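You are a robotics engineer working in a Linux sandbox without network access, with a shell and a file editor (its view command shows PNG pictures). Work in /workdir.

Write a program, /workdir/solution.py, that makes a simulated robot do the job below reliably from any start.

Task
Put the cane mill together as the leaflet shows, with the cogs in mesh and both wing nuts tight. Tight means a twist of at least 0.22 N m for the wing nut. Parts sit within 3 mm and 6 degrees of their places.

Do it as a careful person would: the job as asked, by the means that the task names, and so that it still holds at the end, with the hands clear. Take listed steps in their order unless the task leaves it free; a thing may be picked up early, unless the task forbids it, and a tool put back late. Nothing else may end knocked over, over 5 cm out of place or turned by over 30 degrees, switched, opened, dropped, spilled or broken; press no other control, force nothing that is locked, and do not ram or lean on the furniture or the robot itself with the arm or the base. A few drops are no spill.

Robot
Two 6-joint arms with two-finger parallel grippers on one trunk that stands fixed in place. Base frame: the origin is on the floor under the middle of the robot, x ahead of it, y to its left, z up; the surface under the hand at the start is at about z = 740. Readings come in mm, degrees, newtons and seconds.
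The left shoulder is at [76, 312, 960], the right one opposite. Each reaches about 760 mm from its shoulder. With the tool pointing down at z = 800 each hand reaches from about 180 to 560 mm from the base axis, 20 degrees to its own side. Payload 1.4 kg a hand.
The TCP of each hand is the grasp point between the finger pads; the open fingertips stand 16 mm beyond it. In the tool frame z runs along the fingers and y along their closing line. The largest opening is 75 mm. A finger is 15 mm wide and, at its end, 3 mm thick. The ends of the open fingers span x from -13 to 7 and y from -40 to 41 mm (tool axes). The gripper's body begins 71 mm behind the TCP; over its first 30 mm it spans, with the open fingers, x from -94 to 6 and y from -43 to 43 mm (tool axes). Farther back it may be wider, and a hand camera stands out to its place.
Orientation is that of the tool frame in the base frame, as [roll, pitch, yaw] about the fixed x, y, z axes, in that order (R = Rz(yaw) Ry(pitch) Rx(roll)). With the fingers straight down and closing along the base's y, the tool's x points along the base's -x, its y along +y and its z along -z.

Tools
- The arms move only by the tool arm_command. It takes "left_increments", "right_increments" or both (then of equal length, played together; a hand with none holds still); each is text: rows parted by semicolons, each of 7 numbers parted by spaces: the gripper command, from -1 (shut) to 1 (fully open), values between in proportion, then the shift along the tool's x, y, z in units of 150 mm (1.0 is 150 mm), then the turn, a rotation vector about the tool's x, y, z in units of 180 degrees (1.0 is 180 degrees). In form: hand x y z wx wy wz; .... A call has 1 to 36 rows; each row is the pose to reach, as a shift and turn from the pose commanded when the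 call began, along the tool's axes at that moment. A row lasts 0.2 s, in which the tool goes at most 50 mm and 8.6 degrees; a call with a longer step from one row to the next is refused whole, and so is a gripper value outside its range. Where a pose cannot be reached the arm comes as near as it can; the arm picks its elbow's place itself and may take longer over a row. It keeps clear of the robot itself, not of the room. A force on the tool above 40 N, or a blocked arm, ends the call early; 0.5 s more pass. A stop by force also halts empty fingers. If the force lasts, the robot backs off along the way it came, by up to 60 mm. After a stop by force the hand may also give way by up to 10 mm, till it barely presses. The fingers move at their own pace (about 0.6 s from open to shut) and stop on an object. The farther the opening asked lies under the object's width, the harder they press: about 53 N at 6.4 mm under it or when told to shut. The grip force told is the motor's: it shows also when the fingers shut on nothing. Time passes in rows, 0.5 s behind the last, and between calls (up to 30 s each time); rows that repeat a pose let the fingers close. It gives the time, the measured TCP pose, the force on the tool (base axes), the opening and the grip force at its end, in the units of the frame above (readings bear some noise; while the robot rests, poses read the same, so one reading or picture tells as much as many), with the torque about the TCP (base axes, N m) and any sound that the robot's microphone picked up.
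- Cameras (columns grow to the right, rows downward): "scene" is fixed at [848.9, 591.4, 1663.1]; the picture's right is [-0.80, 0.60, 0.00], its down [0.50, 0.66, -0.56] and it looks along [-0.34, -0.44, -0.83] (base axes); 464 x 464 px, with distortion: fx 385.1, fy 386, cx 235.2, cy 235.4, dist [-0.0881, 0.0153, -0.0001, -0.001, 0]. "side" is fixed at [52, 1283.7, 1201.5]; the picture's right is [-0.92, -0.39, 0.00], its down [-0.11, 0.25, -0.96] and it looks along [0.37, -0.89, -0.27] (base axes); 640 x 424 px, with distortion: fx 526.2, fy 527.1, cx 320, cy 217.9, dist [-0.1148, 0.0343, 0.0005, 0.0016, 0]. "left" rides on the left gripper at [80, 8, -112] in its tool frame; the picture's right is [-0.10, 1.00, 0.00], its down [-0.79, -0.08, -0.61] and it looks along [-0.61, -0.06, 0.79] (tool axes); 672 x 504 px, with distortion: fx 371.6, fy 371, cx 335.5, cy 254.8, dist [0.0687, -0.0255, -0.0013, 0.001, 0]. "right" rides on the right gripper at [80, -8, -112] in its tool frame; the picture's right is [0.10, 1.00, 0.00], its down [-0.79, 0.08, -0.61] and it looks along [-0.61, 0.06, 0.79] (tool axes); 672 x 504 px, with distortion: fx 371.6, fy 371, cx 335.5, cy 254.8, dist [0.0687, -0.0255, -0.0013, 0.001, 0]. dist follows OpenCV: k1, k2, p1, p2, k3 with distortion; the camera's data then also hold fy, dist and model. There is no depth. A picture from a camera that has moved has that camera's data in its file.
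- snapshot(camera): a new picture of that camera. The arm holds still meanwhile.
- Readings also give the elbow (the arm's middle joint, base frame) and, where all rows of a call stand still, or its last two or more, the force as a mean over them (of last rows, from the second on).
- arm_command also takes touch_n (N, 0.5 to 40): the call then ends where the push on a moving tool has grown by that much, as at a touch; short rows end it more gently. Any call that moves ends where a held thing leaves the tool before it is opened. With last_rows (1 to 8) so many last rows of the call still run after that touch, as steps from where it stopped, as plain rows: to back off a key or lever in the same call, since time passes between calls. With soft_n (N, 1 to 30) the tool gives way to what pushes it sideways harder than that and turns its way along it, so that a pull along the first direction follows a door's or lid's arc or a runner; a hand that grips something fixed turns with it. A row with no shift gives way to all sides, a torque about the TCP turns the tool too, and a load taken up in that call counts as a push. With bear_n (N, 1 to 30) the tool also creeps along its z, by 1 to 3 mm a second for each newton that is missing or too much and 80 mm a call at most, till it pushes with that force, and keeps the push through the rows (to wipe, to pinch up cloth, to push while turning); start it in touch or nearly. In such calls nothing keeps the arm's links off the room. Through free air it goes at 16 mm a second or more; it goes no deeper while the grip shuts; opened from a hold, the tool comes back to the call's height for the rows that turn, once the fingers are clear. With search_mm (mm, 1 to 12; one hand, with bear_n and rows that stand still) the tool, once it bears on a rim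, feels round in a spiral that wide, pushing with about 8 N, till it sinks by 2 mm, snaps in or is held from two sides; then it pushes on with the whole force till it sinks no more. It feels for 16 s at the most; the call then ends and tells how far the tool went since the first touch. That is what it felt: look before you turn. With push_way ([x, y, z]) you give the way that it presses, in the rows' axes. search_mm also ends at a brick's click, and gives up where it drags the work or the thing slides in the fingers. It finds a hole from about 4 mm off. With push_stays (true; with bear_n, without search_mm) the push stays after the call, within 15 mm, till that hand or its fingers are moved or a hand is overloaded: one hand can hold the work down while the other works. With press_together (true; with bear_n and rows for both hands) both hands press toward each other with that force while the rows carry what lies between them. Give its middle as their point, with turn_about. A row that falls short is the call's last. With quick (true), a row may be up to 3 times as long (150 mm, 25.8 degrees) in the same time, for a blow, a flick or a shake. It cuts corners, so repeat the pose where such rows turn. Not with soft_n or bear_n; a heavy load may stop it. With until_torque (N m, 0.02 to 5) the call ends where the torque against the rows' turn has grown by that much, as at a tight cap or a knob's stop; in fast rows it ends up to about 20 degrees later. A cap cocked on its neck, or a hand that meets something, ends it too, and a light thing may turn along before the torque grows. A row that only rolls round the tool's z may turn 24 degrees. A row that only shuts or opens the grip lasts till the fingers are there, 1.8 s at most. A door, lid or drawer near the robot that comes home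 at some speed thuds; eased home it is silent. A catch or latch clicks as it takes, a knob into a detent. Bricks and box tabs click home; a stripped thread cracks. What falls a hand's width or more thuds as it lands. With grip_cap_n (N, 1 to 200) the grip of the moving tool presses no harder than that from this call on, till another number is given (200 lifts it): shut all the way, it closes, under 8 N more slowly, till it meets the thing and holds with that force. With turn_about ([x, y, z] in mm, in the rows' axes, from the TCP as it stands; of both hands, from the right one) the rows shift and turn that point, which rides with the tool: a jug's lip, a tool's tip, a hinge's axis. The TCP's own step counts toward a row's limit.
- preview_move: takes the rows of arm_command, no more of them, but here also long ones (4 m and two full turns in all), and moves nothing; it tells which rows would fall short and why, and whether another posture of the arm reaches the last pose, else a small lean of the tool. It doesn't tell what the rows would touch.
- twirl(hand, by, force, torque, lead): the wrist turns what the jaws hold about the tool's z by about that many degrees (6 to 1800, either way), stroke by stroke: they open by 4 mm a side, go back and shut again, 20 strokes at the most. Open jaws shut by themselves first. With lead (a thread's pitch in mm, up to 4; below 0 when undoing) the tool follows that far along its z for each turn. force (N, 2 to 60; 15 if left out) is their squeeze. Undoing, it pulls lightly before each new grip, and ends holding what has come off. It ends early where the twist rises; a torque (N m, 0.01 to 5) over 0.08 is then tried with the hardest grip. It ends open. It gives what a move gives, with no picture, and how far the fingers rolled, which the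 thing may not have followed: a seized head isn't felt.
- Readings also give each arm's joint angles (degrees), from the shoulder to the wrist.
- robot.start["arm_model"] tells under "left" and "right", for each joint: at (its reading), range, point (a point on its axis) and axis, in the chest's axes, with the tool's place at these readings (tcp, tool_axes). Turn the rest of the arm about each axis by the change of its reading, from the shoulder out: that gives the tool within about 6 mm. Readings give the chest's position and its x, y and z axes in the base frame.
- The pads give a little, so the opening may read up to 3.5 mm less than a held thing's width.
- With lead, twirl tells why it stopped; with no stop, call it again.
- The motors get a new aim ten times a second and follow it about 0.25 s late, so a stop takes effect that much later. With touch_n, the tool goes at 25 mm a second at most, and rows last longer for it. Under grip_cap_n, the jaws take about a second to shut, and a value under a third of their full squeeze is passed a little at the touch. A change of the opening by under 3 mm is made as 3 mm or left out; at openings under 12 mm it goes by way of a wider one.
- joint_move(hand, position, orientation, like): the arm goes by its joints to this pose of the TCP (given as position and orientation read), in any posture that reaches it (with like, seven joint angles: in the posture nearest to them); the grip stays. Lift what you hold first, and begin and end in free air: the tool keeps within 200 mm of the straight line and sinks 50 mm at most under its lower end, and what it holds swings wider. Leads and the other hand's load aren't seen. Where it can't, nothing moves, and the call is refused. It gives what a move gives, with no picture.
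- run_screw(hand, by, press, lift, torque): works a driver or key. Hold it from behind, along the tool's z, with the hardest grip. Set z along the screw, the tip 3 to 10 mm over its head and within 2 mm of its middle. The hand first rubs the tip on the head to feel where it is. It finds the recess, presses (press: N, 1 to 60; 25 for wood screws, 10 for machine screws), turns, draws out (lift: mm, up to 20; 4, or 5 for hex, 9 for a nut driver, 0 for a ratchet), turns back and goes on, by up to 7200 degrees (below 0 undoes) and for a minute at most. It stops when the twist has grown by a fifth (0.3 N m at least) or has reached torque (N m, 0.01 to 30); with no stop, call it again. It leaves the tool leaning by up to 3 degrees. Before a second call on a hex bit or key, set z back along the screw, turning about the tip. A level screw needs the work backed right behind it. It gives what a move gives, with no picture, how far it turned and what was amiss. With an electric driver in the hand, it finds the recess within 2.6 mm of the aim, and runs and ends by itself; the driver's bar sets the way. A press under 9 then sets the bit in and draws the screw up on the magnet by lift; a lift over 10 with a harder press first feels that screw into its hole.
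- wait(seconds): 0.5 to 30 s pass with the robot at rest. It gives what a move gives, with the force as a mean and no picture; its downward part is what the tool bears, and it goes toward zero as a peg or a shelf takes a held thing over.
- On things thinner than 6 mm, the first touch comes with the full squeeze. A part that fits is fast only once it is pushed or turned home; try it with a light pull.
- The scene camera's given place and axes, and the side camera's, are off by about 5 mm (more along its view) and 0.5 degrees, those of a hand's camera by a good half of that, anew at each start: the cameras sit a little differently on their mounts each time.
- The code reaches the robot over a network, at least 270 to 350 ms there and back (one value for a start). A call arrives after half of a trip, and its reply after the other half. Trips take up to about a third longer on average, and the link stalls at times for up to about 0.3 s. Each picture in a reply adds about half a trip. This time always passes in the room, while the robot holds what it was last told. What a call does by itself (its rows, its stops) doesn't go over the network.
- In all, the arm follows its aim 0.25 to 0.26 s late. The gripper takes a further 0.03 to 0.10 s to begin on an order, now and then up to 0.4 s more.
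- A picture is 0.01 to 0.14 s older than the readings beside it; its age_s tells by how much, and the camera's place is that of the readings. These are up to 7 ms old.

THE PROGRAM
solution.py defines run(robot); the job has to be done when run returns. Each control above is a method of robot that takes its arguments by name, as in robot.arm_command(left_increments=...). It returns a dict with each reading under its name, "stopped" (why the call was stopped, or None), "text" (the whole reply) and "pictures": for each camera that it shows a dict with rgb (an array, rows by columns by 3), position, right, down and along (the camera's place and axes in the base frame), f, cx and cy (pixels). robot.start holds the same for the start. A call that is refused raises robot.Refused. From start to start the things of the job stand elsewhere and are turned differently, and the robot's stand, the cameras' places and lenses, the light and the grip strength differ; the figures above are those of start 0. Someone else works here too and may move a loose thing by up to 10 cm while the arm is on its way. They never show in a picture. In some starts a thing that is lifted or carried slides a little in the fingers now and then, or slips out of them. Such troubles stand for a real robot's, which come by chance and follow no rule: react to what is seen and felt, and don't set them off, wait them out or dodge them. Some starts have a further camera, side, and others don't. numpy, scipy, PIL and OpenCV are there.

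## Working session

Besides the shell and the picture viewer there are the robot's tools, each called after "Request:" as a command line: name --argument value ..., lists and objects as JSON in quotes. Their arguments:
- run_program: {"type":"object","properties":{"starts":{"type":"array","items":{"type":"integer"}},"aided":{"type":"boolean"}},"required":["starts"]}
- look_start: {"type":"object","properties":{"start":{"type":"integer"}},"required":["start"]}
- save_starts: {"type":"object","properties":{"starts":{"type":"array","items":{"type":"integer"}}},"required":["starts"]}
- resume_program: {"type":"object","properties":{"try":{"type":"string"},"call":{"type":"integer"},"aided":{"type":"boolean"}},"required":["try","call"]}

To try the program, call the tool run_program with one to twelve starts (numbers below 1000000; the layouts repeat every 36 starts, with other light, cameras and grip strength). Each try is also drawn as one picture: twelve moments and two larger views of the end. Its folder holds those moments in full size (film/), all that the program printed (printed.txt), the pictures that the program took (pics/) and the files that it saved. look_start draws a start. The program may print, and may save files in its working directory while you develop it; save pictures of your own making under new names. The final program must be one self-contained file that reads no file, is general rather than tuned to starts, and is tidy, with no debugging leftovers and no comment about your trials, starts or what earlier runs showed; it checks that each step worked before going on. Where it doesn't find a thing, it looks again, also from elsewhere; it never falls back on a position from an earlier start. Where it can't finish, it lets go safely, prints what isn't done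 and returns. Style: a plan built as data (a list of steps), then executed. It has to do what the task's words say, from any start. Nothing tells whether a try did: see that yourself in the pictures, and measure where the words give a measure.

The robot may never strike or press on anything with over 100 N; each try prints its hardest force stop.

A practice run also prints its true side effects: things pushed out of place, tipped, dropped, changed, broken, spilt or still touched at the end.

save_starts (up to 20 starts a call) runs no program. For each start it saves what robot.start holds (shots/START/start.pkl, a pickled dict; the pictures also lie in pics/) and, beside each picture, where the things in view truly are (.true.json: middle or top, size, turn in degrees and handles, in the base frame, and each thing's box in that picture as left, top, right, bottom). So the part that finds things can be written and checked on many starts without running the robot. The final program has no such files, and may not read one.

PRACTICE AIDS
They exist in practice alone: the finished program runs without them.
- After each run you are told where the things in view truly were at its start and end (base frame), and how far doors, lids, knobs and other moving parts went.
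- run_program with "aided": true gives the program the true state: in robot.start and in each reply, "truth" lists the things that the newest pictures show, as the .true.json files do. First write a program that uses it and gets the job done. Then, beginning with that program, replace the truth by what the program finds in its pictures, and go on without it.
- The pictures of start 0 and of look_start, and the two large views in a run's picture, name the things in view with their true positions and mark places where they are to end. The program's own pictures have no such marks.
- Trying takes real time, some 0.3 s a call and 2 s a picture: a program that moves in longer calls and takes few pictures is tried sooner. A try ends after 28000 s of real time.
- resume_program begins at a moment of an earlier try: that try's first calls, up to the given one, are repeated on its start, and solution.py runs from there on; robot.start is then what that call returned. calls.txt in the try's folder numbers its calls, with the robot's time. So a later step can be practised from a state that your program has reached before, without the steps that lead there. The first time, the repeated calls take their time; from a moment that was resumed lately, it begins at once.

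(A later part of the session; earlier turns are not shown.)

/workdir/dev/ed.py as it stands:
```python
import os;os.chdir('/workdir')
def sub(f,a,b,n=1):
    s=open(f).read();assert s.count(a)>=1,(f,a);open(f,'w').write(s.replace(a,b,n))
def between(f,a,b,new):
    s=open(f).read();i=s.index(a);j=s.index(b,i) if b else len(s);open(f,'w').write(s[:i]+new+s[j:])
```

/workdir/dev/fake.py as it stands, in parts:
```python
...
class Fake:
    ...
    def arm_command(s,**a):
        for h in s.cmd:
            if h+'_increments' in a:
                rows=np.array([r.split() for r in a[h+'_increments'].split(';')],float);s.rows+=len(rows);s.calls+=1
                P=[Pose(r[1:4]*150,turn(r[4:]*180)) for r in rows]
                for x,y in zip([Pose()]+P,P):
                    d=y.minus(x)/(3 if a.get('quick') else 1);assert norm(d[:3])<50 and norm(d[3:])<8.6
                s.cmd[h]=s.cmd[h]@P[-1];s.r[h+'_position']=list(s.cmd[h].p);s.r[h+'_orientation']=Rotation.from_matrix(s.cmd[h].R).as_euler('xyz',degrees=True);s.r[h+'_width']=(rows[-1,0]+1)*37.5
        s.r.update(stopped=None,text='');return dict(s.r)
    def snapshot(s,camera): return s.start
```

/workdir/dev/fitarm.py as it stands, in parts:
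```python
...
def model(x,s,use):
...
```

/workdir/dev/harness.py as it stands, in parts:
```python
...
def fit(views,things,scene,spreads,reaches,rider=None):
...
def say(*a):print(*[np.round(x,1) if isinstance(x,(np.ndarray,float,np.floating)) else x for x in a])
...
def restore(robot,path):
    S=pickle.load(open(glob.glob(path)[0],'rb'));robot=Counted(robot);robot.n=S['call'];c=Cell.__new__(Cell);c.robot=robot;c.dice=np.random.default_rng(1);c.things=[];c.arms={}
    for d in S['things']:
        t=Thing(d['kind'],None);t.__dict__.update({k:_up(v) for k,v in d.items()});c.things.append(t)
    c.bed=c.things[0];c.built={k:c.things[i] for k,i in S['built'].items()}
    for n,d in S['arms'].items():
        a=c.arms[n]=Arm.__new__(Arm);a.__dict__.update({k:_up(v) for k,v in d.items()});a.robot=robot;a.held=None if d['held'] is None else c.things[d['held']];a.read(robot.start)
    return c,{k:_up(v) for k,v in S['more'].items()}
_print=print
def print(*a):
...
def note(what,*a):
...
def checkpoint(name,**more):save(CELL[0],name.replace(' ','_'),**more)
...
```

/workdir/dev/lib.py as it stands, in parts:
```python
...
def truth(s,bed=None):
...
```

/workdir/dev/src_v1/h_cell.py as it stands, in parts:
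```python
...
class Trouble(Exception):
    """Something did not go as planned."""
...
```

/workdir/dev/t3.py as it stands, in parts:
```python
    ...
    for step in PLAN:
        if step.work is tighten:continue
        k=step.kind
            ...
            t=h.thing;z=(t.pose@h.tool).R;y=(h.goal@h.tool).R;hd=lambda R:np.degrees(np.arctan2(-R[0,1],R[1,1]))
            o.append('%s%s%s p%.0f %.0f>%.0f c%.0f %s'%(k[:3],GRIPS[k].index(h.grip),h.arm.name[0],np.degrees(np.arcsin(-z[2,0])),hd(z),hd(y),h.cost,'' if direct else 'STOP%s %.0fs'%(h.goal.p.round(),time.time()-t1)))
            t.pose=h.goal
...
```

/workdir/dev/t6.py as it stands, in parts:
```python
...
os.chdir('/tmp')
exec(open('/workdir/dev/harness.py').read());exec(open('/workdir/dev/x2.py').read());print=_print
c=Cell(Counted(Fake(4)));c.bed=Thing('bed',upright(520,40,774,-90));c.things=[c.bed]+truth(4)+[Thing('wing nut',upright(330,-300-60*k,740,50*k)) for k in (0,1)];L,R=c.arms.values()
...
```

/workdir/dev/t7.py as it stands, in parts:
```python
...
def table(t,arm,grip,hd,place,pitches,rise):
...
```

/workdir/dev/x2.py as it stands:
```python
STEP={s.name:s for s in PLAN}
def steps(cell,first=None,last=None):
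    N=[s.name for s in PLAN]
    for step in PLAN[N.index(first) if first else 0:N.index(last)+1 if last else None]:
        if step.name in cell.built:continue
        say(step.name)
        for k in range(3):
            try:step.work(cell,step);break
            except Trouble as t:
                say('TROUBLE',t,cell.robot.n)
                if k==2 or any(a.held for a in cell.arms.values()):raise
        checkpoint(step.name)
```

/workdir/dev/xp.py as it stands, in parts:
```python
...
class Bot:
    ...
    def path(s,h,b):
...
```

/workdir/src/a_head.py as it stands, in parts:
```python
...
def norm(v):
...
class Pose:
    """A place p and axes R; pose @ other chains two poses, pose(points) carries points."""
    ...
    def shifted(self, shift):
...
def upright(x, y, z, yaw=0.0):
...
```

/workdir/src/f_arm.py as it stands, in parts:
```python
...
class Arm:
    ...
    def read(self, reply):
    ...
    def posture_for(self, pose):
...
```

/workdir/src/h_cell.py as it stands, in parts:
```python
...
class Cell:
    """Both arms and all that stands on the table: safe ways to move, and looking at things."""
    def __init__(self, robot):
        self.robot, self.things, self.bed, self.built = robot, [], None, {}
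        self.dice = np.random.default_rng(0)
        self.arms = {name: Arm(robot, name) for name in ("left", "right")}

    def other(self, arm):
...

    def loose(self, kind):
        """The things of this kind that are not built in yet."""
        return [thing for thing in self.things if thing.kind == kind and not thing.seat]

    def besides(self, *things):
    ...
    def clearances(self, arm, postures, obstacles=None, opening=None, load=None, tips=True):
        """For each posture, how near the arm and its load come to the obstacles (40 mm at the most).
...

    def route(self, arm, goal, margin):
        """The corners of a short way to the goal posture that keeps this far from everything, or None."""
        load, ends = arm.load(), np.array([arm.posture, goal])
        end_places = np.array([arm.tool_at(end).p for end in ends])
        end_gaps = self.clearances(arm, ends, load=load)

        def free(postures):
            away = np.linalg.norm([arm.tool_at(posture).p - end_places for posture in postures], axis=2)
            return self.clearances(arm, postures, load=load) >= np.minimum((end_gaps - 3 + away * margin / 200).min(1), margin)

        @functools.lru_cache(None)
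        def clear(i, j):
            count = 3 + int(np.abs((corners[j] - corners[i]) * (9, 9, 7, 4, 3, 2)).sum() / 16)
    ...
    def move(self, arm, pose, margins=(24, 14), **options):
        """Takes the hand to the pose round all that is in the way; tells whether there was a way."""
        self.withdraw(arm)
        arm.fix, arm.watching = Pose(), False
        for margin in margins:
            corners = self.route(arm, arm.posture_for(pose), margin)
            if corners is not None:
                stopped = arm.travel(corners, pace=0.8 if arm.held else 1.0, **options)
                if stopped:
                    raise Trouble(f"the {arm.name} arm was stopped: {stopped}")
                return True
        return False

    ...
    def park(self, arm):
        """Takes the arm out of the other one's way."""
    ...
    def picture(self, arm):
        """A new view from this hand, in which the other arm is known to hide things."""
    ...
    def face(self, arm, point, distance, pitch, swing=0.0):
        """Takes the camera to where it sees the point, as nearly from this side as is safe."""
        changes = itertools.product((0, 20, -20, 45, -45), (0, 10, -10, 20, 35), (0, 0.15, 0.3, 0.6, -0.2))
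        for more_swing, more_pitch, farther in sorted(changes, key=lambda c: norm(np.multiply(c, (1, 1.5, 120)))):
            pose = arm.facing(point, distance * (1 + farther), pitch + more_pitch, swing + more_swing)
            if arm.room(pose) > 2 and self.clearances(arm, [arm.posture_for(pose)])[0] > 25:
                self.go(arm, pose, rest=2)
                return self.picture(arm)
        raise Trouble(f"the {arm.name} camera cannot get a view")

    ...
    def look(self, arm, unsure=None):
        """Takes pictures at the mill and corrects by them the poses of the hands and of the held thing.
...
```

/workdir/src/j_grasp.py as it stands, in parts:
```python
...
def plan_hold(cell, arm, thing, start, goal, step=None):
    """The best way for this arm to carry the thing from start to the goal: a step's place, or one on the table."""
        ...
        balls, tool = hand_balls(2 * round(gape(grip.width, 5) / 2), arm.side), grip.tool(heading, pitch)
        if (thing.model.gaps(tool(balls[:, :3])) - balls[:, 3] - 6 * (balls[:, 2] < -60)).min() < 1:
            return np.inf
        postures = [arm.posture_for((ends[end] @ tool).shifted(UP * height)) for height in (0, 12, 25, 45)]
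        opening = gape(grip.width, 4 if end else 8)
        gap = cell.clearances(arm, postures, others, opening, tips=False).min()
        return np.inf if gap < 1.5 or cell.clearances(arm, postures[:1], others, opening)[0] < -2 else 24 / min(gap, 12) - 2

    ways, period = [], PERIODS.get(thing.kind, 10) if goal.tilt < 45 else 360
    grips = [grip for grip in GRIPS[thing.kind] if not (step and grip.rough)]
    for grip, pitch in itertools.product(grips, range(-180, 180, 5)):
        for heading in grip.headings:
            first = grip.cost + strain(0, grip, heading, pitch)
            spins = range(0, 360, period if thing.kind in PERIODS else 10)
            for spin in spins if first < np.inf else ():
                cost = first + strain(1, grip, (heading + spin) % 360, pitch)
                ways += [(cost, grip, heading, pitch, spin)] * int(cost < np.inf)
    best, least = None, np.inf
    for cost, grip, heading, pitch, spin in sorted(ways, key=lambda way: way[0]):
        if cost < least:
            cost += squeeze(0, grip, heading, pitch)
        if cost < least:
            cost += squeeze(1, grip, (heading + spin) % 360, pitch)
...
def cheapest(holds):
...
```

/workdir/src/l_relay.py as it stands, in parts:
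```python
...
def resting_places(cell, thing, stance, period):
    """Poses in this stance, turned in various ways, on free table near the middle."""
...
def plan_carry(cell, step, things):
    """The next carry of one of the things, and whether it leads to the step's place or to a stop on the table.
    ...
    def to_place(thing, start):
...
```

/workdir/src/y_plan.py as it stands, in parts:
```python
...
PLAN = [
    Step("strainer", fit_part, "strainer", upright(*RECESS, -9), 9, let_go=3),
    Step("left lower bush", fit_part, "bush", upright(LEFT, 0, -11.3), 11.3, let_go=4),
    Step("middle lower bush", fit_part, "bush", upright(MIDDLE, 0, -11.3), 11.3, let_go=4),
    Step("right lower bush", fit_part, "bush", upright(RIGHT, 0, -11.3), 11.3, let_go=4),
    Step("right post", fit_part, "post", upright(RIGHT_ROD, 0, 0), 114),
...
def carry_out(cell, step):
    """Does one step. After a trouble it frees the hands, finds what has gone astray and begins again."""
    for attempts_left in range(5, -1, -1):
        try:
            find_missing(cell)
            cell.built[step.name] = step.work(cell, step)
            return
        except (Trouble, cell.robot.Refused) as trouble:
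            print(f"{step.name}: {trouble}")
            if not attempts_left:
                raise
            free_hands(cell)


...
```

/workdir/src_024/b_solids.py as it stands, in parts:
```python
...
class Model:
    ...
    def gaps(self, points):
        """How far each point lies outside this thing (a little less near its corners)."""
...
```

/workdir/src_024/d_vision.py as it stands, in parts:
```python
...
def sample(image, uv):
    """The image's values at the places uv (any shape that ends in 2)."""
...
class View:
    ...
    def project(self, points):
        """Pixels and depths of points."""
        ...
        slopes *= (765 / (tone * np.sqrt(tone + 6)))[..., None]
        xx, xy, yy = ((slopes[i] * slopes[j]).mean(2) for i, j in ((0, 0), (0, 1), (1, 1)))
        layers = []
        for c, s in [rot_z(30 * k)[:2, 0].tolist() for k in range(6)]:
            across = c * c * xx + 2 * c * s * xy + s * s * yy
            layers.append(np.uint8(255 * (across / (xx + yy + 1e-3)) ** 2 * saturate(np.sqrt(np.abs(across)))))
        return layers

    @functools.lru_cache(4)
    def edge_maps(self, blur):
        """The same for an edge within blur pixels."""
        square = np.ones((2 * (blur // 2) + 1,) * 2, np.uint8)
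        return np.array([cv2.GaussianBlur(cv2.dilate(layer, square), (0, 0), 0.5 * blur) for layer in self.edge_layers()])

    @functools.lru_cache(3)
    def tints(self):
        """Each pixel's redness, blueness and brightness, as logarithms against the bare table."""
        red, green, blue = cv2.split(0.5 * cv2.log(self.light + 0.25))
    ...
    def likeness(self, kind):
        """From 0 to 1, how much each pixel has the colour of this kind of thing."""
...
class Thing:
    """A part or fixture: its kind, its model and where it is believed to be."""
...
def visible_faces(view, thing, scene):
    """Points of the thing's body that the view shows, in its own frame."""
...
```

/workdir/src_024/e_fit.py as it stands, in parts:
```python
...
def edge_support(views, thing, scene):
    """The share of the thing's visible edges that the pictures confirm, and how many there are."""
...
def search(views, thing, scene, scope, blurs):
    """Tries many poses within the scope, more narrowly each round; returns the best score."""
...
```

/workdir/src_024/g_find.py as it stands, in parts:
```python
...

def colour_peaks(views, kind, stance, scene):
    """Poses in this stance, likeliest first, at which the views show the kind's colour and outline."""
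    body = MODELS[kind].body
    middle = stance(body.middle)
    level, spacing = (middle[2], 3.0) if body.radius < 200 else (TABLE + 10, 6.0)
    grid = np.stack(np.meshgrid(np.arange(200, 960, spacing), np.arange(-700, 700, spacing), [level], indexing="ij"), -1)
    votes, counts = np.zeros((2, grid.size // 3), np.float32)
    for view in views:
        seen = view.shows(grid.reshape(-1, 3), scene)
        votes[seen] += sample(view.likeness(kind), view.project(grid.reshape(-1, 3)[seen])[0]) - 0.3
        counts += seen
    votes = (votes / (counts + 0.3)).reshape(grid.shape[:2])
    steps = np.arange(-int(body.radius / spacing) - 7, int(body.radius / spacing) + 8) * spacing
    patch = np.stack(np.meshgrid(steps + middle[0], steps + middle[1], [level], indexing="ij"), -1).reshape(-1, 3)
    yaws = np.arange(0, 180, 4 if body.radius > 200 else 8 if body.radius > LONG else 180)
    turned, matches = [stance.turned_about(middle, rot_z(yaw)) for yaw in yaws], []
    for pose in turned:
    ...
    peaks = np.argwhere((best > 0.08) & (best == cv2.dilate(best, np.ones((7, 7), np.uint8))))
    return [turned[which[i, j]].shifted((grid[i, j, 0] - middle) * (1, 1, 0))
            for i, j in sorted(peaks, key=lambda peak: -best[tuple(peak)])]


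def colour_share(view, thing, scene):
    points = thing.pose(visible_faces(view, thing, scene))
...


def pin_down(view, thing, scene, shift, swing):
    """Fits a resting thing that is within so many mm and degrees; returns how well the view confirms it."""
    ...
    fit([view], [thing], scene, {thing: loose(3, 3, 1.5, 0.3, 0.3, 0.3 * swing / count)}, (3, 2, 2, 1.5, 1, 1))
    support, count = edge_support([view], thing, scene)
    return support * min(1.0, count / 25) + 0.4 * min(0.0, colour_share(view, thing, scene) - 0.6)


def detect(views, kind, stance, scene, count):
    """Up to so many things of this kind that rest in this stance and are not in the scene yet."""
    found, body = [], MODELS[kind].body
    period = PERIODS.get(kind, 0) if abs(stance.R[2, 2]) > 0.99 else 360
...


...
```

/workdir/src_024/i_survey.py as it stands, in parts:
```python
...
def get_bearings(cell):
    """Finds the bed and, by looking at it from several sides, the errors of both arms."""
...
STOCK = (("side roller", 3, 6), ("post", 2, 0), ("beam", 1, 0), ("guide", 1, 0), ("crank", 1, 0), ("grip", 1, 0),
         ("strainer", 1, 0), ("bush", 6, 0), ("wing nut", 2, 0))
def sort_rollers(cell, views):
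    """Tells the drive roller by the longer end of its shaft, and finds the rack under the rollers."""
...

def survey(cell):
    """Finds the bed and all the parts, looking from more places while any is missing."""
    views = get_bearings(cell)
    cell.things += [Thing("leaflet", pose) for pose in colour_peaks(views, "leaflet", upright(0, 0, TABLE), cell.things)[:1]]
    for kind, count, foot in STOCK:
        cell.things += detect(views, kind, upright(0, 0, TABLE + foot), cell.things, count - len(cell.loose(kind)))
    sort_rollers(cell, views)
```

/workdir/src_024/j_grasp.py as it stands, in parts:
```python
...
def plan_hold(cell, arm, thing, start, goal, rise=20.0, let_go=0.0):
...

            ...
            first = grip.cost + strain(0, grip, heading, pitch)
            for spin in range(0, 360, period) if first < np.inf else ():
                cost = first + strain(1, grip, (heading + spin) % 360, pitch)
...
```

```bash
cd /workdir; cat > /tmp/e1.py <<'EOF'
import sys;sys.path.insert(0,'/workdir/dev')
from ed import *
sub('src/j_grasp.py','''    ways, period = [], PERIODS.get(thing.kind, 10) if goal.tilt < 45 else 360
''','''    ways, period = [], PERIODS.get(thing.kind, 10)
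''')
sub('src/j_grasp.py','''            spins = range(0, 360, period if thing.kind in PERIODS else 10)
            for spin in spins if first < np.inf else ():''','''            for spin in range(0, 360, period) if first < np.inf else ():''')
sub('src/d_vision.py','''    @functools.lru_cache(4)
    def edge_maps''','''    @functools.lru_cache(8)
    def edge_maps''')
between('src/g_find.py','def colour_peaks','    votes, counts','''def ground(scene, points):
    """The height of what a thing would rest on at each of these places."""
    heights = np.full(len(points), TABLE)
    for thing in scene:
        if thing.kind in ("bed", "rack", "beam"):
            top = thing.pose(thing.model.body.corners)[:, 2].max()
            over = thing.model.body.gaps(thing.pose.inv()(points * (1, 1, 0) + (top - 5) * UP)) < 0
            heights[over] = np.maximum(heights[over], top)
    return heights


def colour_peaks(views, kind, stance, scene):
    """Poses in this stance, likeliest first, at which the views show the kind's colour and outline."""
    body = MODELS[kind].body
    middle = stance(body.middle)
    level, spacing = (middle[2], 3.0) if body.radius < 200 else (10.0, 6.0)
    grid = np.stack(np.meshgrid(np.arange(200, 960, spacing), np.arange(-700, 700, spacing), [level], indexing="ij"), -1)
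    grid[..., 2] += ground(scene, grid.reshape(-1, 3)).reshape(grid.shape[:3])
''')
sub('src/g_find.py','.shifted((grid[i, j, 0] - middle) * (1, 1, 0))','.shifted(grid[i, j, 0] - (*middle[:2], level))')
between('src/g_find.py','def colour_share','def pin_down','''def confirmation(view, thing, scene):
    """How well the view confirms the thing by its edges, less what it lacks of its colour."""
    support, count = edge_support([view], thing, scene)
    points = thing.pose(visible_faces(view, thing, scene))
    colour = sample(view.likeness(thing.kind), view.project(points)[0]).sum() / (len(points) + 1) if len(points) else 0.0
    return support * min(1.0, count / 25) + 0.4 * min(0.0, colour - 0.6)


''')
between('src/g_find.py','    support, count = edge_support([view], thing, scene)\n    return support * min(1.0, count / 25) + 0.4 * min(0.0, colour_share','\n\ndef detect','    return confirmation(view, thing, scene)\n')
f='src/h_cell.py'
sub(f,'''        self.robot, self.things, self.bed, self.built = robot, [], None, {}
''','''        self.robot, self.things, self.missing, self.bed, self.built = robot, [], [], None, {}
''')
sub(f,'''    def loose(self, kind):''','''    def nearest(self, point):
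        return self.arms["left" if point[1] > 0 else "right"]

    def loose(self, kind):''')
sub(f,'def route(self, arm, goal, margin):','def route(self, arm, goal, margin, opening):')
sub(f,'end_gaps = self.clearances(arm, ends, load=load)','end_gaps = self.clearances(arm, ends, None, opening, load)')
sub(f,'''            return self.clearances(arm, postures, load=load) >= np.minimum((end_gaps - 3 + away * margin / 200).min(1), margin)''',
'''            needed = np.minimum((end_gaps - 3 + away * margin / 200).min(1), margin)
            return self.clearances(arm, postures, None, opening, load) >= needed''')
sub(f,'corners = self.route(arm, arm.posture_for(pose), margin)','corners = self.route(arm, arm.posture_for(pose), margin, max(arm.width, options.get("opening", 0)))')
sub(f,'''        """Takes the camera to where it sees the point, as nearly from this side as is safe."""
''','''        """A view of the point, as nearly from this distance and side as is safe."""
        self.park(self.other(arm))
''')
sub(f,'''                return self.picture(arm)
        raise''','''                return self.look(arm)[0] if self.bed else self.picture(arm)
        raise''')
f='src/i_survey.py'
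between(f,'def survey(cell):',None,'''def survey(cell):
    """Finds the bed and all the parts, looking from more places while any is missing."""
    views = get_bearings(cell)
    cell.things += [Thing("leaflet", pose) for pose in colour_peaks(views, "leaflet", Pose(), cell.things)[:1]]
    for kind, count, foot in STOCK:
        cell.things += detect(views, kind, upright(0, 0, foot), cell.things, count)
        cell.missing += [Thing(kind, None) for _ in range(count - len(cell.loose(kind)))]
    find_missing(cell)
    sort_rollers(cell, views)


# ------------------------------------------------------------- looking for what has gone astray

def examine(cell, thing):
    """Looks at a thing from near and from two sides and finds how it lies; tells whether it is there at all."""
    middle, others = thing.pose(thing.model.middle), cell.besides(thing)
    views = [cell.face(cell.nearest(middle), middle, 170 + thing.model.radius, pitch, swing + cell.dice.uniform(-15, 15))
             for pitch, swing in ((5, -30), (25, 30))]
    starts, found = [thing.pose], []
    for stance in STANCES[thing.kind]:
        for spin in range(0, PERIODS.get(thing.kind, 30) if abs(stance.R[2, 2]) > 0.99 else 360, 30):
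            pose = upright(0, 0, ground(others, middle[None])[0], spin) @ stance
            starts.append(pose.shifted((middle - pose(thing.model.middle)) * (1, 1, 0)))
    for start, askew in itertools.product(starts, (0, 1)):
        thing.pose = start
        search(views, thing, others, loose(12, 12, 2 + 10 * askew, 12 * askew, 12 * askew, 15), (10, 6, 4, 2))
        fit(views, [thing], others, {thing: loose(3, 3, 3, *[0.3 + 6 * askew] * 2, 6)}, (4, 3, 2, 1.5, 1, 1))
        found.append((np.mean([confirmation(view, thing, others) for view in views]) - 0.06 * askew, thing.pose))
    support, thing.pose = max(found, key=lambda pair: pair[0])
    note("examined", thing.kind, support, thing.pose.p, thing.pose.tilt, *[(round(s, 2), round(p.tilt)) for s, p in sorted(found, key=lambda f: -f[0])[1:6]])
    return support > 0.4


def candidates(cell, lost):
    """Things that may be the lost one: at its last place, round about that, and then all over the table."""
    near, views, refuted = (lost.pose or cell.bed.pose).p[:2], [], []
    if lost.pose:
        yield Thing(lost.kind, lost.pose)
    spots = sorted(itertools.product((380, 640), (-430, -150, 150, 430)), key=lambda spot: norm(spot - near))
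    for spot in [near, near, *spots]:
        point = vec(*spot, TABLE)
        views.append(cell.face(cell.nearest(point), point, 330, 10, cell.dice.uniform(-40, 40)))
        found = [thing for stance in STANCES[lost.kind]
                 for thing in detect(views[-2:], lost.kind, stance, cell.things + refuted, 1)]
        note("sought", point, *[(thing.support, *thing.pose.p, thing.pose.tilt) for thing in found])
        for thing in sorted(found, key=lambda thing: -thing.support):
            if all(norm(thing.pose.p - other.pose.p) > 20 for other in refuted):
                refuted.append(Thing(thing.kind, thing.pose))
                yield thing


def find_missing(cell):
    """Finds each part that has gone astray or has not been seen yet."""
    while cell.missing:
        for thing in candidates(cell, cell.missing[0]):
            cell.things.append(thing)
            with contextlib.suppress(Trouble):
                if examine(cell, thing):
                    break
            cell.things.remove(thing)
        else:
            raise Trouble(f"the {cell.missing[0].kind} is nowhere to be seen")
        del cell.missing[0]


''')
sub('src/y_plan.py','''            if not attempts_left:
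                raise
''','''            if isinstance(trouble, Lost):
                cell.things.remove(trouble.thing)
                cell.missing.append(trouble.thing)
            if not attempts_left:
                raise
''')
f='dev/harness.py'
between(f,'def steps(cell',None,'''def steps(cell,first=None,last=None):
    N=[s.name for s in PLAN]
    for step in PLAN[N.index(first) if first else 0:N.index(last)+1 if last else None]:
        if step.name in cell.built:continue
        say(step.name);carry_out(cell,step);checkpoint(step.name)
''')
sub(f,"c.things=[];c.arms={}","c.things=[];c.missing=[];c.arms={}")
sub(f,"a=c.arms[n]=Arm.__new__(Arm);","a=c.arms[n]=Arm.__new__(Arm);a.span=0;")
sub(f,"a.read(robot.start)\n","a.read(robot.start);a.span=a.span or a.width\n")
sub('dev/fake.py',"return s.start","return dict(s.r)")
EOF
python3 /tmp/e1.py; sed -n 1,60p src/g_find.py; cat dev/x2.py; cat dev/t2.py
```

```text
# ------------------------------------------------------------------------ finding the things

LONG = 55.0     # a body of a greater radius shows its direction by its colour alone


def ground(scene, points):
    """The height of what a thing would rest on at each of these places."""
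    heights = np.full(len(points), TABLE)
    for thing in scene:
        if thing.kind in ("bed", "rack", "beam"):
            top = thing.pose(thing.model.body.corners)[:, 2].max()
            over = thing.model.body.gaps(thing.pose.inv()(points * (1, 1, 0) + (top - 5) * UP)) < 0
            heights[over] = np.maximum(heights[over], top)
    return heights


def colour_peaks(views, kind, stance, scene):
    """Poses in this stance, likeliest first, at which the views show the kind's colour and outline."""
    body = MODELS[kind].body
    middle = stance(body.middle)
    level, spacing = (middle[2], 3.0) if body.radius < 200 else (10.0, 6.0)
    grid = np.stack(np.meshgrid(np.arange(200, 960, spacing), np.arange(-700, 700, spacing), [level], indexing="ij"), -1)
    grid[..., 2] += ground(scene, grid.reshape(-1, 3)).reshape(grid.shape[:3])
    votes, counts = np.zeros((2, grid.size // 3), np.float32)
    for view in views:
        seen = view.shows(grid.reshape(-1, 3), scene)
        votes[seen] += sample(view.likeness(kind), view.project(grid.reshape(-1, 3)[seen])[0]) - 0.3
        counts += seen
    votes = (votes / (counts + 0.3)).reshape(grid.shape[:2])
    steps = np.arange(-int(body.radius / spacing) - 7, int(body.radius / spacing) + 8) * spacing
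    patch = np.stack(np.meshgrid(steps + middle[0], steps + middle[1], [level], indexing="ij"), -1).reshape(-1, 3)
    yaws = np.arange(0, 180, 4 if body.radius > 200 else 8 if body.radius > LONG else 180)
    turned, matches = [stance.turned_about(middle, rot_z(yaw)) for yaw in yaws], []
    for pose in turned:
        gaps = body.gaps(pose.inv()(patch)).reshape(len(steps), -1)
        inside, round_about = gaps < 1, (gaps > 7) & (gaps < 20)
        stencil = inside / inside.sum() - 0.4 * round_about / round_about.sum()
        matches.append(cv2.filter2D(votes, -1, stencil, borderType=cv2.BORDER_CONSTANT))
    best, which = np.max(matches, 0), np.argmax(matches, 0)
    peaks = np.argwhere((best > 0.08) & (best == cv2.dilate(best, np.ones((7, 7), np.uint8))))
    return [turned[which[i, j]].shifted(grid[i, j, 0] - (*middle[:2], level))
            for i, j in sorted(peaks, key=lambda peak: -best[tuple(peak)])]


def confirmation(view, thing, scene):
    """How well the view confirms the thing by its edges, less what it lacks of its colour."""
    support, count = edge_support([view], thing, scene)
    points = thing.pose(visible_faces(view, thing, scene))
    colour = sample(view.likeness(thing.kind), view.project(points)[0]).sum() / (len(points) + 1) if len(points) else 0.0
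    return support * min(1.0, count / 25) + 0.4 * min(0.0, colour - 0.6)


def pin_down(view, thing, scene, shift, swing):
    """Fits a resting thing that is within so many mm and degrees; returns how well the view confirms it."""
    pixels = shift * view.focal[0] / norm(thing.pose(thing.model.middle) - view.pose.p)
    blurs = [blur for blur in (10, 6, 4, 2) if blur < max(0.4 * pixels, 5)]
    start, middle, count, tries = thing.pose, thing.pose(thing.model.body.middle), int(swing / 16) + 1, []
    for spin in swing * (2 * spread(count) - 1):
        thing.pose = start.turned_about(middle, rot_z(spin))
        tries.append((search([view], thing, scene, loose(shift, shift, 0, 0, 0, swing / count), blurs), thing.pose))
STEP={s.name:s for s in PLAN}
def steps(cell,first=None,last=None):
    N=[s.name for s in PLAN]
    for step in PLAN[N.index(first) if first else 0:N.index(last)+1 if last else None]:
        if step.name in cell.built:continue
        say(step.name)
        for k in range(3):
            try:step.work(cell,step);break
            except Trouble as t:
                say('TROUBLE',t,cell.robot.n)
                if k==2 or any(a.held for a in cell.arms.values()):raise
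        checkpoint(step.name)
from lib import *
import time
INV=[('side roller',3,6),('post',2,0),('beam',1,0),('guide',1,0),('crank',1,0),('grip',1,0),('strainer',1,0),('bush',6,0),('wing nut',2,0)]
for s in map(int,sys.argv[2:]):
    D=load(f'{sys.argv[1]}_start{s}');bed=Thing('bed',Pose(*D['bed']));T=truth(s,bed.pose);V=[getview(D,e) for e in D["views"][:16]];S=[bed];o=[];t0=time.time()
    S.append(Thing('leaflet',colour_peaks(V,'leaflet',upright(0,0,TABLE),S)[0]))
    for k,n,z in INV:
        F=detect(V,k,upright(0,0,TABLE+z),S,n);S+=F;o.append(k[:4])
        for f in F:
            c=[t for t in T if t.kind[-4:]==k[-4:]]
            if c:
                t=min(c,key=lambda t:norm(t.pose.p-f.pose.p));e=norm(t.pose.p-f.pose.p);y=wrap(t.pose.yaw-f.pose.yaw,PERIODS.get(k,.01))
                o.append('%.0f%s'%(100*f.support,'' if e<10 and abs(y)<6 else '!%.0f/%.0f'%(e,y)))
            else:o.append('%.0f(%.0f,%.0f,%.0f)'%(100*f.support,*f.pose.p[:2],f.pose.yaw))
        if len(F)<n:o.append('MISS')
    print(s,round(time.time()-t0),*o)
Traceback (most recent call last):
  File "/tmp/e1.py", line 138, in <module>
    between(f,'def steps(cell',None,'''def steps(cell,first=None,last=None):
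    ~~~~~~~^^^^^^^^^^^^^^^^^^^^^^^^^^^^^^^^^^^^^^^^^^^^^^^^^^^^^^^^^^^^^^^^^
  File "/workdir/dev/ed.py", line 5, in between
    s=open(f).read();i=s.index(a);j=s.index(b,i) if b else len(s);open(f,'w').write(s[:i]+new+s[j:])
                       ~~~~~~~^^^
ValueError: substring not found
```

```bash
cd /workdir; cat > /tmp/e2.py <<'EOF'
import sys;sys.path.insert(0,'/workdir/dev')
from ed import *
between('dev/x2.py','def steps(cell',None,'''def steps(cell,first=None,last=None):
    N=[s.name for s in PLAN]
    for step in PLAN[N.index(first) if first else 0:N.index(last)+1 if last else None]:
        if step.name in cell.built:continue
        say(step.name);carry_out(cell,step);checkpoint(step.name)
''')
f='dev/harness.py'
sub(f,"c.things=[];c.arms={}","c.things=[];c.missing=[];c.arms={}")
sub(f,"a=c.arms[n]=Arm.__new__(Arm);","a=c.arms[n]=Arm.__new__(Arm);a.span=0;")
sub(f,"a.read(robot.start)\n","a.read(robot.start);a.span=a.span or a.width\n")
sub('dev/fake.py',"return s.start","return dict(s.r)")
sub('dev/t3.py',"if step.work is tighten:continue","if step.work is not fit_part:continue")
sub('dev/t2.py',"upright(0,0,TABLE),S","Pose(),S");sub('dev/t2.py',"upright(0,0,TABLE+z)","upright(0,0,z)")
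EOF
python3 /tmp/e2.py; cd dev; (timeout 500 python3 t3.py 0 4 9 20 > /tmp/a.txt 2>&1 &  timeout 500 python3 t3.py 23 33 13 30 > /tmp/b.txt 2>&1; wait); cat /tmp/a.txt /tmp/b.txt
```

```text
0 46 str0r p30 -6>40 c5  | bus0l p15 16>-20 c4  | bus0l p20 4>-30 c5  | bus0l p25 17>-20 c6  | pos0l p50 -1>-0 c10  | pos0l p25 28>-0 c5  | sid0l p40 -24>-35 c6  | dri0l p25 -34>-30 c5  | sid0l p20 -14>-25 c4  | gui0r p45 25>-0 c14  | bea0l p40 -3>-90 c15  | win0r p25 -0>70 c10  | win1r p5 -40>60 c7 STOP[370.  40. 740.] 1s | win0l p20 -30>25 c8  | bus0l p30 -2>-30 c7  | bus0l p30 -5>-30 c6  | bus0l p50 8>-20 c10  | cra1r p-0 102>-60 c9 STOP[ 440. -171.  740.] 3s | cra1l p40 -60>-0 c9  | gri0r p30 -18>30 c5 
4 42 str0r p30 6>40 c5  | bus0l p15 13>-20 c4  | bus0l p20 9>-30 c5  | bus0l p25 16>-20 c6  | pos0l p50 -5>-0 c11  | pos0l p30 64>-0 c7  | sid0l p40 -5>-35 c5  | dri0l p25 -15>-30 c4  | sid0l p40 5>-25 c6  | gui0r p45 23>-0 c13  | bea5l p45 3>30 c34 STOP[430. 440. 740.] 2s | bea0l p40 30>-90 c12  | win0r p25 18>70 c10  | win0l p40 -32>25 c12  | bus0l p30 18>-30 c7  | bus0l p30 6>-30 c6  | bus0l p20 11>-20 c5  | cra1r p-0 91>-60 c8 STOP[ 440. -171.  740.] 3s | cra1l p40 -60>-0 c9  | gri0r p30 -14>30 c5 
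9 44 str0r p30 -2>40 c5  | bus0l p15 16>-20 c4  | bus0l p20 12>-30 c5  | bus0l p30 1>-20 c7  | pos0l p50 6>-0 c10  | pos0l p20 12>-0 c5  | sid0l p40 -16>-35 c5  | dri0l p25 -26>-30 c5  | sid0l p20 -6>-25 c4  | gui0r p40 -15>-0 c11  | bea1l p50 -1>30 c18 STOP[430. 440. 740.] 2s | bea0l p40 30>-90 c12  | win0r p25 23>70 c10  | win0l p45 -27>25 c13  | bus0l p35 -6>-20 c7  | bus0l p30 1>-30 c7  | bus0l p50 7>-40 c13 STOP[370.  40. 740.] 5s | bus0l p20 -40>-20 c5  | cra1r p-0 98>-60 c8 STOP[ 440. -171.  740.] 3s | cra1l p40 -60>-0 c9  | gri0r p30 -7>30 c4 
20 44 str0r p25 -8>40 c5  | bus0l p15 27>-20 c4  | bus0l p20 21>-30 c4  | bus0l p25 -2>-20 c7  | pos0l p50 -11>-0 c11  | pos0l p55 4>-0 c10  | sid0l p40 6>-35 c6  | dri0l p25 -34>-30 c5  | sid0l p25 -4>-15 c5  | gui0r p55 31>60 c12 STOP[370.  40. 740.] 5s | gui0r p40 60>-0 c11  | bea0r p20 12>-60 c9 STOP[ 390. -160.  740.] 2s | bea0l p40 -60>-90 c12  | win0r p25 20>70 c10  | win1r p5 -20>60 c6 STOP[370.  40. 740.] 1s | win0l p20 -30>25 c8  | bus0l p30 4>-30 c7  | bus0l p40 -4>-30 c7  | bus0l p50 9>-20 c9  | cra1r p-0 99>-60 c8 STOP[ 440. -171.  740.] 3s | cra1l p40 -60>-0 c9  | gri0r p30 -20>30 c4 
23 37 str0r p30 2>40 c5  | bus0l p15 14>-20 c4  | bus0l p20 10>-30 c4  | bus0l p25 16>-20 c6  | pos0l p50 9>-0 c10  | pos0l p30 25>-0 c5  | sid0l p40 -2>-35 c5  | dri0l p25 -12>-30 c4  | sid0l p20 -12>-15 c4  | gui0r p40 16>-0 c11  | bea3l p30 -7>30 c15 STOP[430. 440. 740.] 2s | bea0l p40 30>-90 c12  | win0r p25 1>70 c9  | win0l p40 -49>25 c11  | bus0l p30 10>-30 c7  | bus0l p40 0>-30 c8  | bus0l p45 8>-20 c8  | cra1r p10 93>-30 c10 STOP[379.  10. 740.] 3s | cra1l p30 -30>-0 c9  | gri0r p30 -9>30 c5 
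33 38 str0r p25 -1>40 c5  | bus0l p15 22>-20 c4  | bus0l p25 19>-30 c5  | bus0l p25 15>-20 c6  | pos0l p50 10>-0 c10  | pos0l p25 61>-0 c6  | sid0l p40 -6>-35 c5  | dri0l p25 -46>-30 c6  | sid0l p20 4>-25 c5  | gui0r p40 -26>-0 c11  | bea1l p50 -3>30 c19 STOP[430. 440. 740.] 2s | bea0l p40 30>-90 c12  | win0r p25 11>70 c10  | win0l p40 -39>25 c11  | bus0l p30 4>-30 c7  | bus0l p35 8>-30 c6  | bus0l p40 10>-20 c7  | cra1r p-0 75>-60 c8 STOP[ 440. -171.  740.] 3s | cra1l p40 -60>-0 c9  | gri0r p30 -5>30 c5 
13 41 str0r p25 -9>40 c5  | bus0l p15 18>-20 c4  | bus0l p20 1>-30 c5  | bus0l p25 -0>-20 c6  | pos0l p50 -9>-0 c12  | pos0l p25 -3>-0 c6  | sid0l p40 -12>-35 c6  | dri0l p25 -42>-20 c6  | sid0l p20 -2>-25 c4  | gui0r p40 -19>-0 c11  | bea0r p10 -5>90 c9 STOP[350.  40. 740.] 3s | bea0l p40 -90>-90 c14  | win0r p25 -9>70 c10  | win0l p40 -59>25 c10  | bus0l p30 15>-30 c7  | bus0l p30 5>-30 c7  | bus0l p35 9>-20 c7  | cra1r p-0 96>-60 c8 STOP[ 440. -171.  740.] 3s | cra1l p40 -60>-0 c9  | gri0r p40 -9>30 c6 
30 48 str0r p25 -12>40 c5  | bus0l p15 25>-20 c4  | bus0l p20 3>-30 c5  | bus0l p30 8>-20 c7  | pos0l p50 65>-0 c12  | pos0l p25 -0>-0 c5  | sid0l p40 -20>-35 c6  | dri0l p25 -30>-30 c5  | sid0l p20 -10>-25 c4  | gui0r p50 10>-0 c14  | bea0r p15 -7>90 c8 STOP[350.  40. 740.] 3s | bea0l p40 -90>-90 c14  | win0r p25 30>70 c10  | win1r p5 -10>60 c6 STOP[370.  40. 740.] 1s | win0l p20 -30>25 c8  | bus0l p30 1>-30 c7  | bus0l p30 12>-30 c6  | bus0l p40 8>-20 c7  | cra1r p-0 91>-60 c8 STOP[ 440. -171.  740.] 3s | cra1l p40 -60>-0 c9  | gri0r p40 -7>30 c6 
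```

```bash
cd /workdir; cat > /tmp/e2.py <<'EOF'
import sys;sys.path.insert(0,'/workdir/dev')
from ed import *
between('src/l_relay.py','    direct = cheapest(to_place','def set_down','''    direct = cheapest(to_place(thing, thing.pose) for thing in things)
    best, least = direct, direct.cost if direct else np.inf
    for stance in STANCES[step.kind][step.kind.endswith("roller"):2]:
        for thing in things if least > (60 if stance.tilt > 45 else 13) else ():
            for stop in resting_places(cell, thing, stance, 360 if stance.tilt > 45 else PERIODS.get(thing.kind, 30)):
                onward = getattr(to_place(thing, stop), "cost", 40) + 2
                hold = onward < least and cheapest(plan_hold(cell, arm, thing, thing.pose, stop) for arm in cell.arms.values())
                if hold and onward + 0.3 * hold.cost < least:
                    best, least = hold, onward + 0.3 * hold.cost
    if not best:
        raise Trouble(f"no hand can carry the {step.kind} to its place")
    return best, best is direct


''')
EOF
python3 /tmp/e2.py; cd dev; cat > t9.py <<'EOF'
"""planner dry run for some steps only: t9.py 'kind,kind' starts"""
from fake import *
import time
exec(open('x2.py').read())
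for s in map(int,sys.argv[2:]):
    c=Cell(Fake(s));c.bed=Thing('bed',upright(520,40,774,-90));c.things=[c.bed]+truth(s)+[Thing('wing nut',upright(330,-250-60*k,740,s*37+50*k)) for k in (0,1)];o=[];t0=time.time()
    for step in PLAN:
        if step.work is not fit_part:continue
        k=step.kind
        if k not in sys.argv[1].split(','):
            t=c.loose(k)[0];t.seat=t.pose=c.bed.pose@step.place;continue
        o.append(str(c.loose(k)[0].pose.p[:2].round())+'%.0f'%c.loose(k)[0].pose.yaw)
        for _ in range(4):
            t1=time.time()
            try:h,direct=plan_carry(c,step,sorted(c.loose(k),key=lambda t:t.pose.p[0])[:3])
            except Trouble:
                o.append(k[:3]+' NONE');t=c.loose(k)[0];t.seat=t.pose=c.bed.pose@step.place;break
            t=h.thing;z=(t.pose@h.tool).R;y=(h.goal@h.tool).R;hd=lambda R:np.degrees(np.arctan2(-R[0,1],R[1,1]))
            o.append('%s%s%s p%.0f %.0f>%.0f c%.0f %s'%(k[:3],GRIPS[k].index(h.grip),h.arm.name[0],np.degrees(np.arcsin(-z[2,0])),hd(z),hd(y),h.cost,'' if direct else 'STOP%s'%(h.goal.p[:2].round())))
            t.pose=h.goal
            if direct:t.seat=h.goal;break
    print(s,round(time.time()-t0),' | '.join(o),flush=True)
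EOF
(timeout 550 python3 t9.py beam,crank $(seq 0 17) > /tmp/a.txt 2>&1 &  timeout 550 python3 t9.py beam,crank $(seq 18 35) > /tmp/b.txt 2>&1; wait); cat /tmp/a.txt /tmp/b.txt
```

```text
0 6 [ 410. -150.]-3 | bea0l p40 -3>-90 c15  | [ 555. -264.]12 | cra1r p-0 102>-60 c9 STOP[ 440. -171.] | cra1l p40 -60>-0 c9 
1 8 [ 506. -166.]1 | bea0r p5 1>90 c6 STOP[350.  40.] | bea0l p40 -90>-90 c14  | [ 390. -221.]0 | cra1r p-0 90>-60 c7 STOP[ 440. -171.] | cra1l p40 -60>-0 c9 
2 8 [ 506. -161.]6 | bea0r p5 6>90 c5 STOP[350.  40.] | bea0l p40 -90>-90 c14  | [ 520. -255.]14 | cra1r p-0 104>-60 c8 STOP[ 440. -171.] | cra1l p40 -60>-0 c9 
3 6 [ 460. -188.]0 | bea0r p-0 -0>-60 c5 STOP[ 390. -160.] | bea0l p40 -60>-90 c12  | [ 529. -255.]-6 | cra1r p-0 84>-60 c8 STOP[ 440. -171.] | cra1l p40 -60>-0 c9 
4 8 [ 531. -147.]3 | bea0r p10 3>90 c11 STOP[350.  40.] | bea0l p40 -90>-90 c14  | [ 493. -218.]1 | cra1r p-0 91>-60 c8 STOP[ 440. -171.] | cra1l p40 -60>-0 c9 
5 6 [ 553. -179.]1 | bea0r p15 1>-60 c8 STOP[ 390. -160.] | bea0l p40 -60>-90 c12  | [ 569. -258.]7 | cra1r p-0 97>-60 c10 STOP[ 440. -171.] | cra1l p40 -60>-0 c9 
6 7 [ 515. -173.]7 | bea0r p5 7>90 c5 STOP[350.  40.] | bea0l p40 -90>-90 c14  | [ 469. -258.]-2 | cra1r p-0 88>-60 c8 STOP[ 440. -171.] | cra1l p40 -60>-0 c9 
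7 7 [ 504. -149.]-4 | bea0r p5 -4>90 c8 STOP[350.  40.] | bea0l p40 -90>-90 c14  | [ 466. -247.]16 | cra1r p-0 106>-60 c8 STOP[ 440. -171.] | cra1l p40 -60>-0 c9 
8 5 [ 422. -160.]-9 | bea0l p40 -9>-90 c14  | [ 466. -257.]-5 | cra1r p-0 85>-60 c7 STOP[ 440. -171.] | cra1l p40 -60>-0 c9 
9 7 [ 461. -179.]-1 | bea0r p-0 -1>90 c4 STOP[350.  40.] | bea0l p40 -90>-90 c14  | [ 416. -258.]8 | cra1r p-0 98>-60 c8 STOP[ 440. -171.] | cra1l p40 -60>-0 c9 
10 8 [ 490. -158.]-7 | bea0r p-0 -7>90 c5 STOP[350.  40.] | bea0l p40 -90>-90 c14  | [ 496. -265.]4 | cra1r p-0 94>-60 c8 STOP[ 440. -171.] | cra1l p40 -60>-0 c9 
11 9 [ 490. -162.]1 | bea0r p5 1>90 c5 STOP[350.  40.] | bea0l p40 -90>-90 c14  | [ 354. -236.]-8 | cra1r p-0 82>-60 c7 STOP[ 440. -171.] | cra1l p40 -60>-0 c9 
12 8 [ 545. -167.]1 | bea0r p15 1>90 c6 STOP[350.  40.] | bea0l p40 -90>-90 c14  | [ 405. -246.]-9 | cra1r p-0 81>-60 c7 STOP[ 440. -171.] | cra1l p40 -60>-0 c9 
13 9 [ 533. -151.]-5 | bea0r p10 -5>90 c9 STOP[350.  40.] | bea0l p40 -90>-90 c14  | [ 412. -268.]6 | cra1r p-0 96>-60 c8 STOP[ 440. -171.] | cra1l p40 -60>-0 c9 
14 7 [ 466. -156.]-4 | bea0r p-0 -4>-60 c5 STOP[ 390. -160.] | bea0l p40 -60>-90 c12  | [ 578. -245.]3 | cra0r p15 3>-30 c5 STOP[ 340. -131.] | cra0l p45 -30>-90 c12 
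15 5 [ 466. -164.]-10 | bea1l p45 -10>-90 c17  | [ 475. -249.]-2 | cra1r p-0 88>-60 c8 STOP[ 440. -171.] | cra1l p40 -60>-0 c9 
16 9 [ 527. -146.]7 | bea1r p15 7>90 c13 STOP[350.  40.] | bea0l p40 -90>-90 c14  | [ 446. -266.]15 | cra1r p-0 105>-60 c8 STOP[ 440. -171.] | cra1l p40 -60>-0 c9 
17 8 [ 546. -153.]5 | bea0r p15 5>90 c7 STOP[350.  40.] | bea0l p40 -90>-90 c14  | [ 389. -225.]1 | cra1r p-0 91>-60 c7 STOP[ 440. -171.] | cra1l p40 -60>-0 c9 
18 8 [ 454. -161.]9 | bea0r p10 9>90 c5 STOP[350.  40.] | bea0l p40 -90>-90 c14  | [ 410. -245.]4 | cra1r p-0 94>-60 c7 STOP[ 440. -171.] | cra1l p40 -60>-0 c9 
19 7 [ 514. -161.]11 | bea0r p10 11>90 c5 STOP[350.  40.] | bea0l p40 -90>-90 c14  | [ 485. -251.]-2 | cra1r p-0 88>-60 c8 STOP[ 440. -171.] | cra1l p40 -60>-0 c9 
20 6 [ 561. -152.]12 | bea0r p20 12>-60 c9 STOP[ 390. -160.] | bea0l p40 -60>-90 c12  | [ 534. -268.]9 | cra1r p-0 99>-60 c8 STOP[ 440. -171.] | cra1l p40 -60>-0 c9 
21 6 [ 469. -158.]0 | bea0r p-0 -0>-60 c5 STOP[ 390. -160.] | bea0l p40 -60>-90 c12  | [ 528. -225.]-16 | cra1r p-0 74>-60 c8 STOP[ 440. -171.] | cra1l p40 -60>-0 c9 
22 6 [ 498. -169.]2 | bea0r p-0 2>-60 c5 STOP[ 390. -160.] | bea0l p40 -60>-90 c12  | [ 529. -232.]2 | cra1r p-0 92>-60 c8 STOP[ 440. -171.] | cra1l p40 -60>-0 c9 
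23 7 [ 437. -145.]-7 | bea1l p45 -7>-90 c18  | [ 393. -251.]3 | cra1r p10 93>-30 c10 STOP[379.  10.] | cra1l p30 -30>-0 c9 
24 6 [ 540. -159.]10 | bea0r p10 10>-60 c7 STOP[ 390. -160.] | bea0l p40 -60>-90 c12  | [ 528. -271.]13 | cra1r p-0 103>-60 c9 STOP[ 440. -171.] | cra1l p40 -60>-0 c9 
25 8 [ 529. -171.]-7 | bea0r p10 -7>90 c6 STOP[350.  40.] | bea0l p40 -90>-90 c14  | [ 464. -257.]1 | cra1r p-0 91>-60 c8 STOP[ 440. -171.] | cra1l p40 -60>-0 c9 
26 7 [ 566. -166.]-7 | bea0r p15 -7>90 c7 STOP[350.  40.] | bea0l p40 -90>-90 c14  | [ 437. -263.]1 | cra1r p-0 91>-60 c8 STOP[ 440. -171.] | cra1l p40 -60>-0 c9 
27 6 [ 549. -152.]4 | bea0r p15 4>-60 c9 STOP[ 390. -160.] | bea0l p40 -60>-90 c12  | [ 532. -268.]15 | cra1r p-0 105>-60 c9 STOP[ 440. -171.] | cra1l p40 -60>-0 c9 
28 7 [ 571. -185.]1 | bea0r p15 1>90 c7 STOP[350.  40.] | bea0l p40 -90>-90 c14  | [ 444. -240.]-3 | cra1r p-0 87>-60 c7 STOP[ 440. -171.] | cra1l p40 -60>-0 c9 
29 6 [ 580. -150.]4 | bea0r p20 4>-60 c11 STOP[ 390. -160.] | bea0l p40 -60>-90 c12  | [ 530. -266.]16 | cra1r p-0 106>-60 c9 STOP[ 440. -171.] | cra1l p40 -60>-0 c9 
30 8 [ 557. -154.]-7 | bea0r p15 -7>90 c8 STOP[350.  40.] | bea0l p40 -90>-90 c14  | [ 508. -267.]1 | cra1r p-0 91>-60 c8 STOP[ 440. -171.] | cra1l p40 -60>-0 c9 
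31 7 [ 526. -163.]9 | bea0r p10 9>90 c5 STOP[350.  40.] | bea0l p40 -90>-90 c14  | [ 392. -239.]1 | cra1r p-0 91>-60 c7 STOP[ 440. -171.] | cra1l p40 -60>-0 c9 
32 8 [ 552. -153.]13 | bea0r p20 13>90 c7 STOP[350.  40.] | bea0l p40 -90>-90 c14  | [ 501. -254.]-7 | cra1r p-0 83>-60 c8 STOP[ 440. -171.] | cra1l p40 -60>-0 c9 
33 10 [ 513. -162.]-3 | bea0r p5 -3>90 c5 STOP[350.  40.] | bea0l p40 -90>-90 c14  | [ 502. -222.]-15 | cra1r p-0 75>-60 c8 STOP[ 440. -171.] | cra1l p40 -60>-0 c9 
34 7 [ 543. -173.]5 | bea0r p10 5>90 c6 STOP[350.  40.] | bea0l p40 -90>-90 c14  | [ 504. -267.]0 | cra1r p-0 90>-60 c8 STOP[ 440. -171.] | cra1l p40 -60>-0 c9 
35 8 [ 536. -154.]2 | bea0r p10 2>90 c6 STOP[350.  40.] | bea0l p40 -90>-90 c14  | [ 475. -237.]-7 | cra1r p-0 83>-60 c7 STOP[ 440. -171.] | cra1l p40 -60>-0 c9 
```

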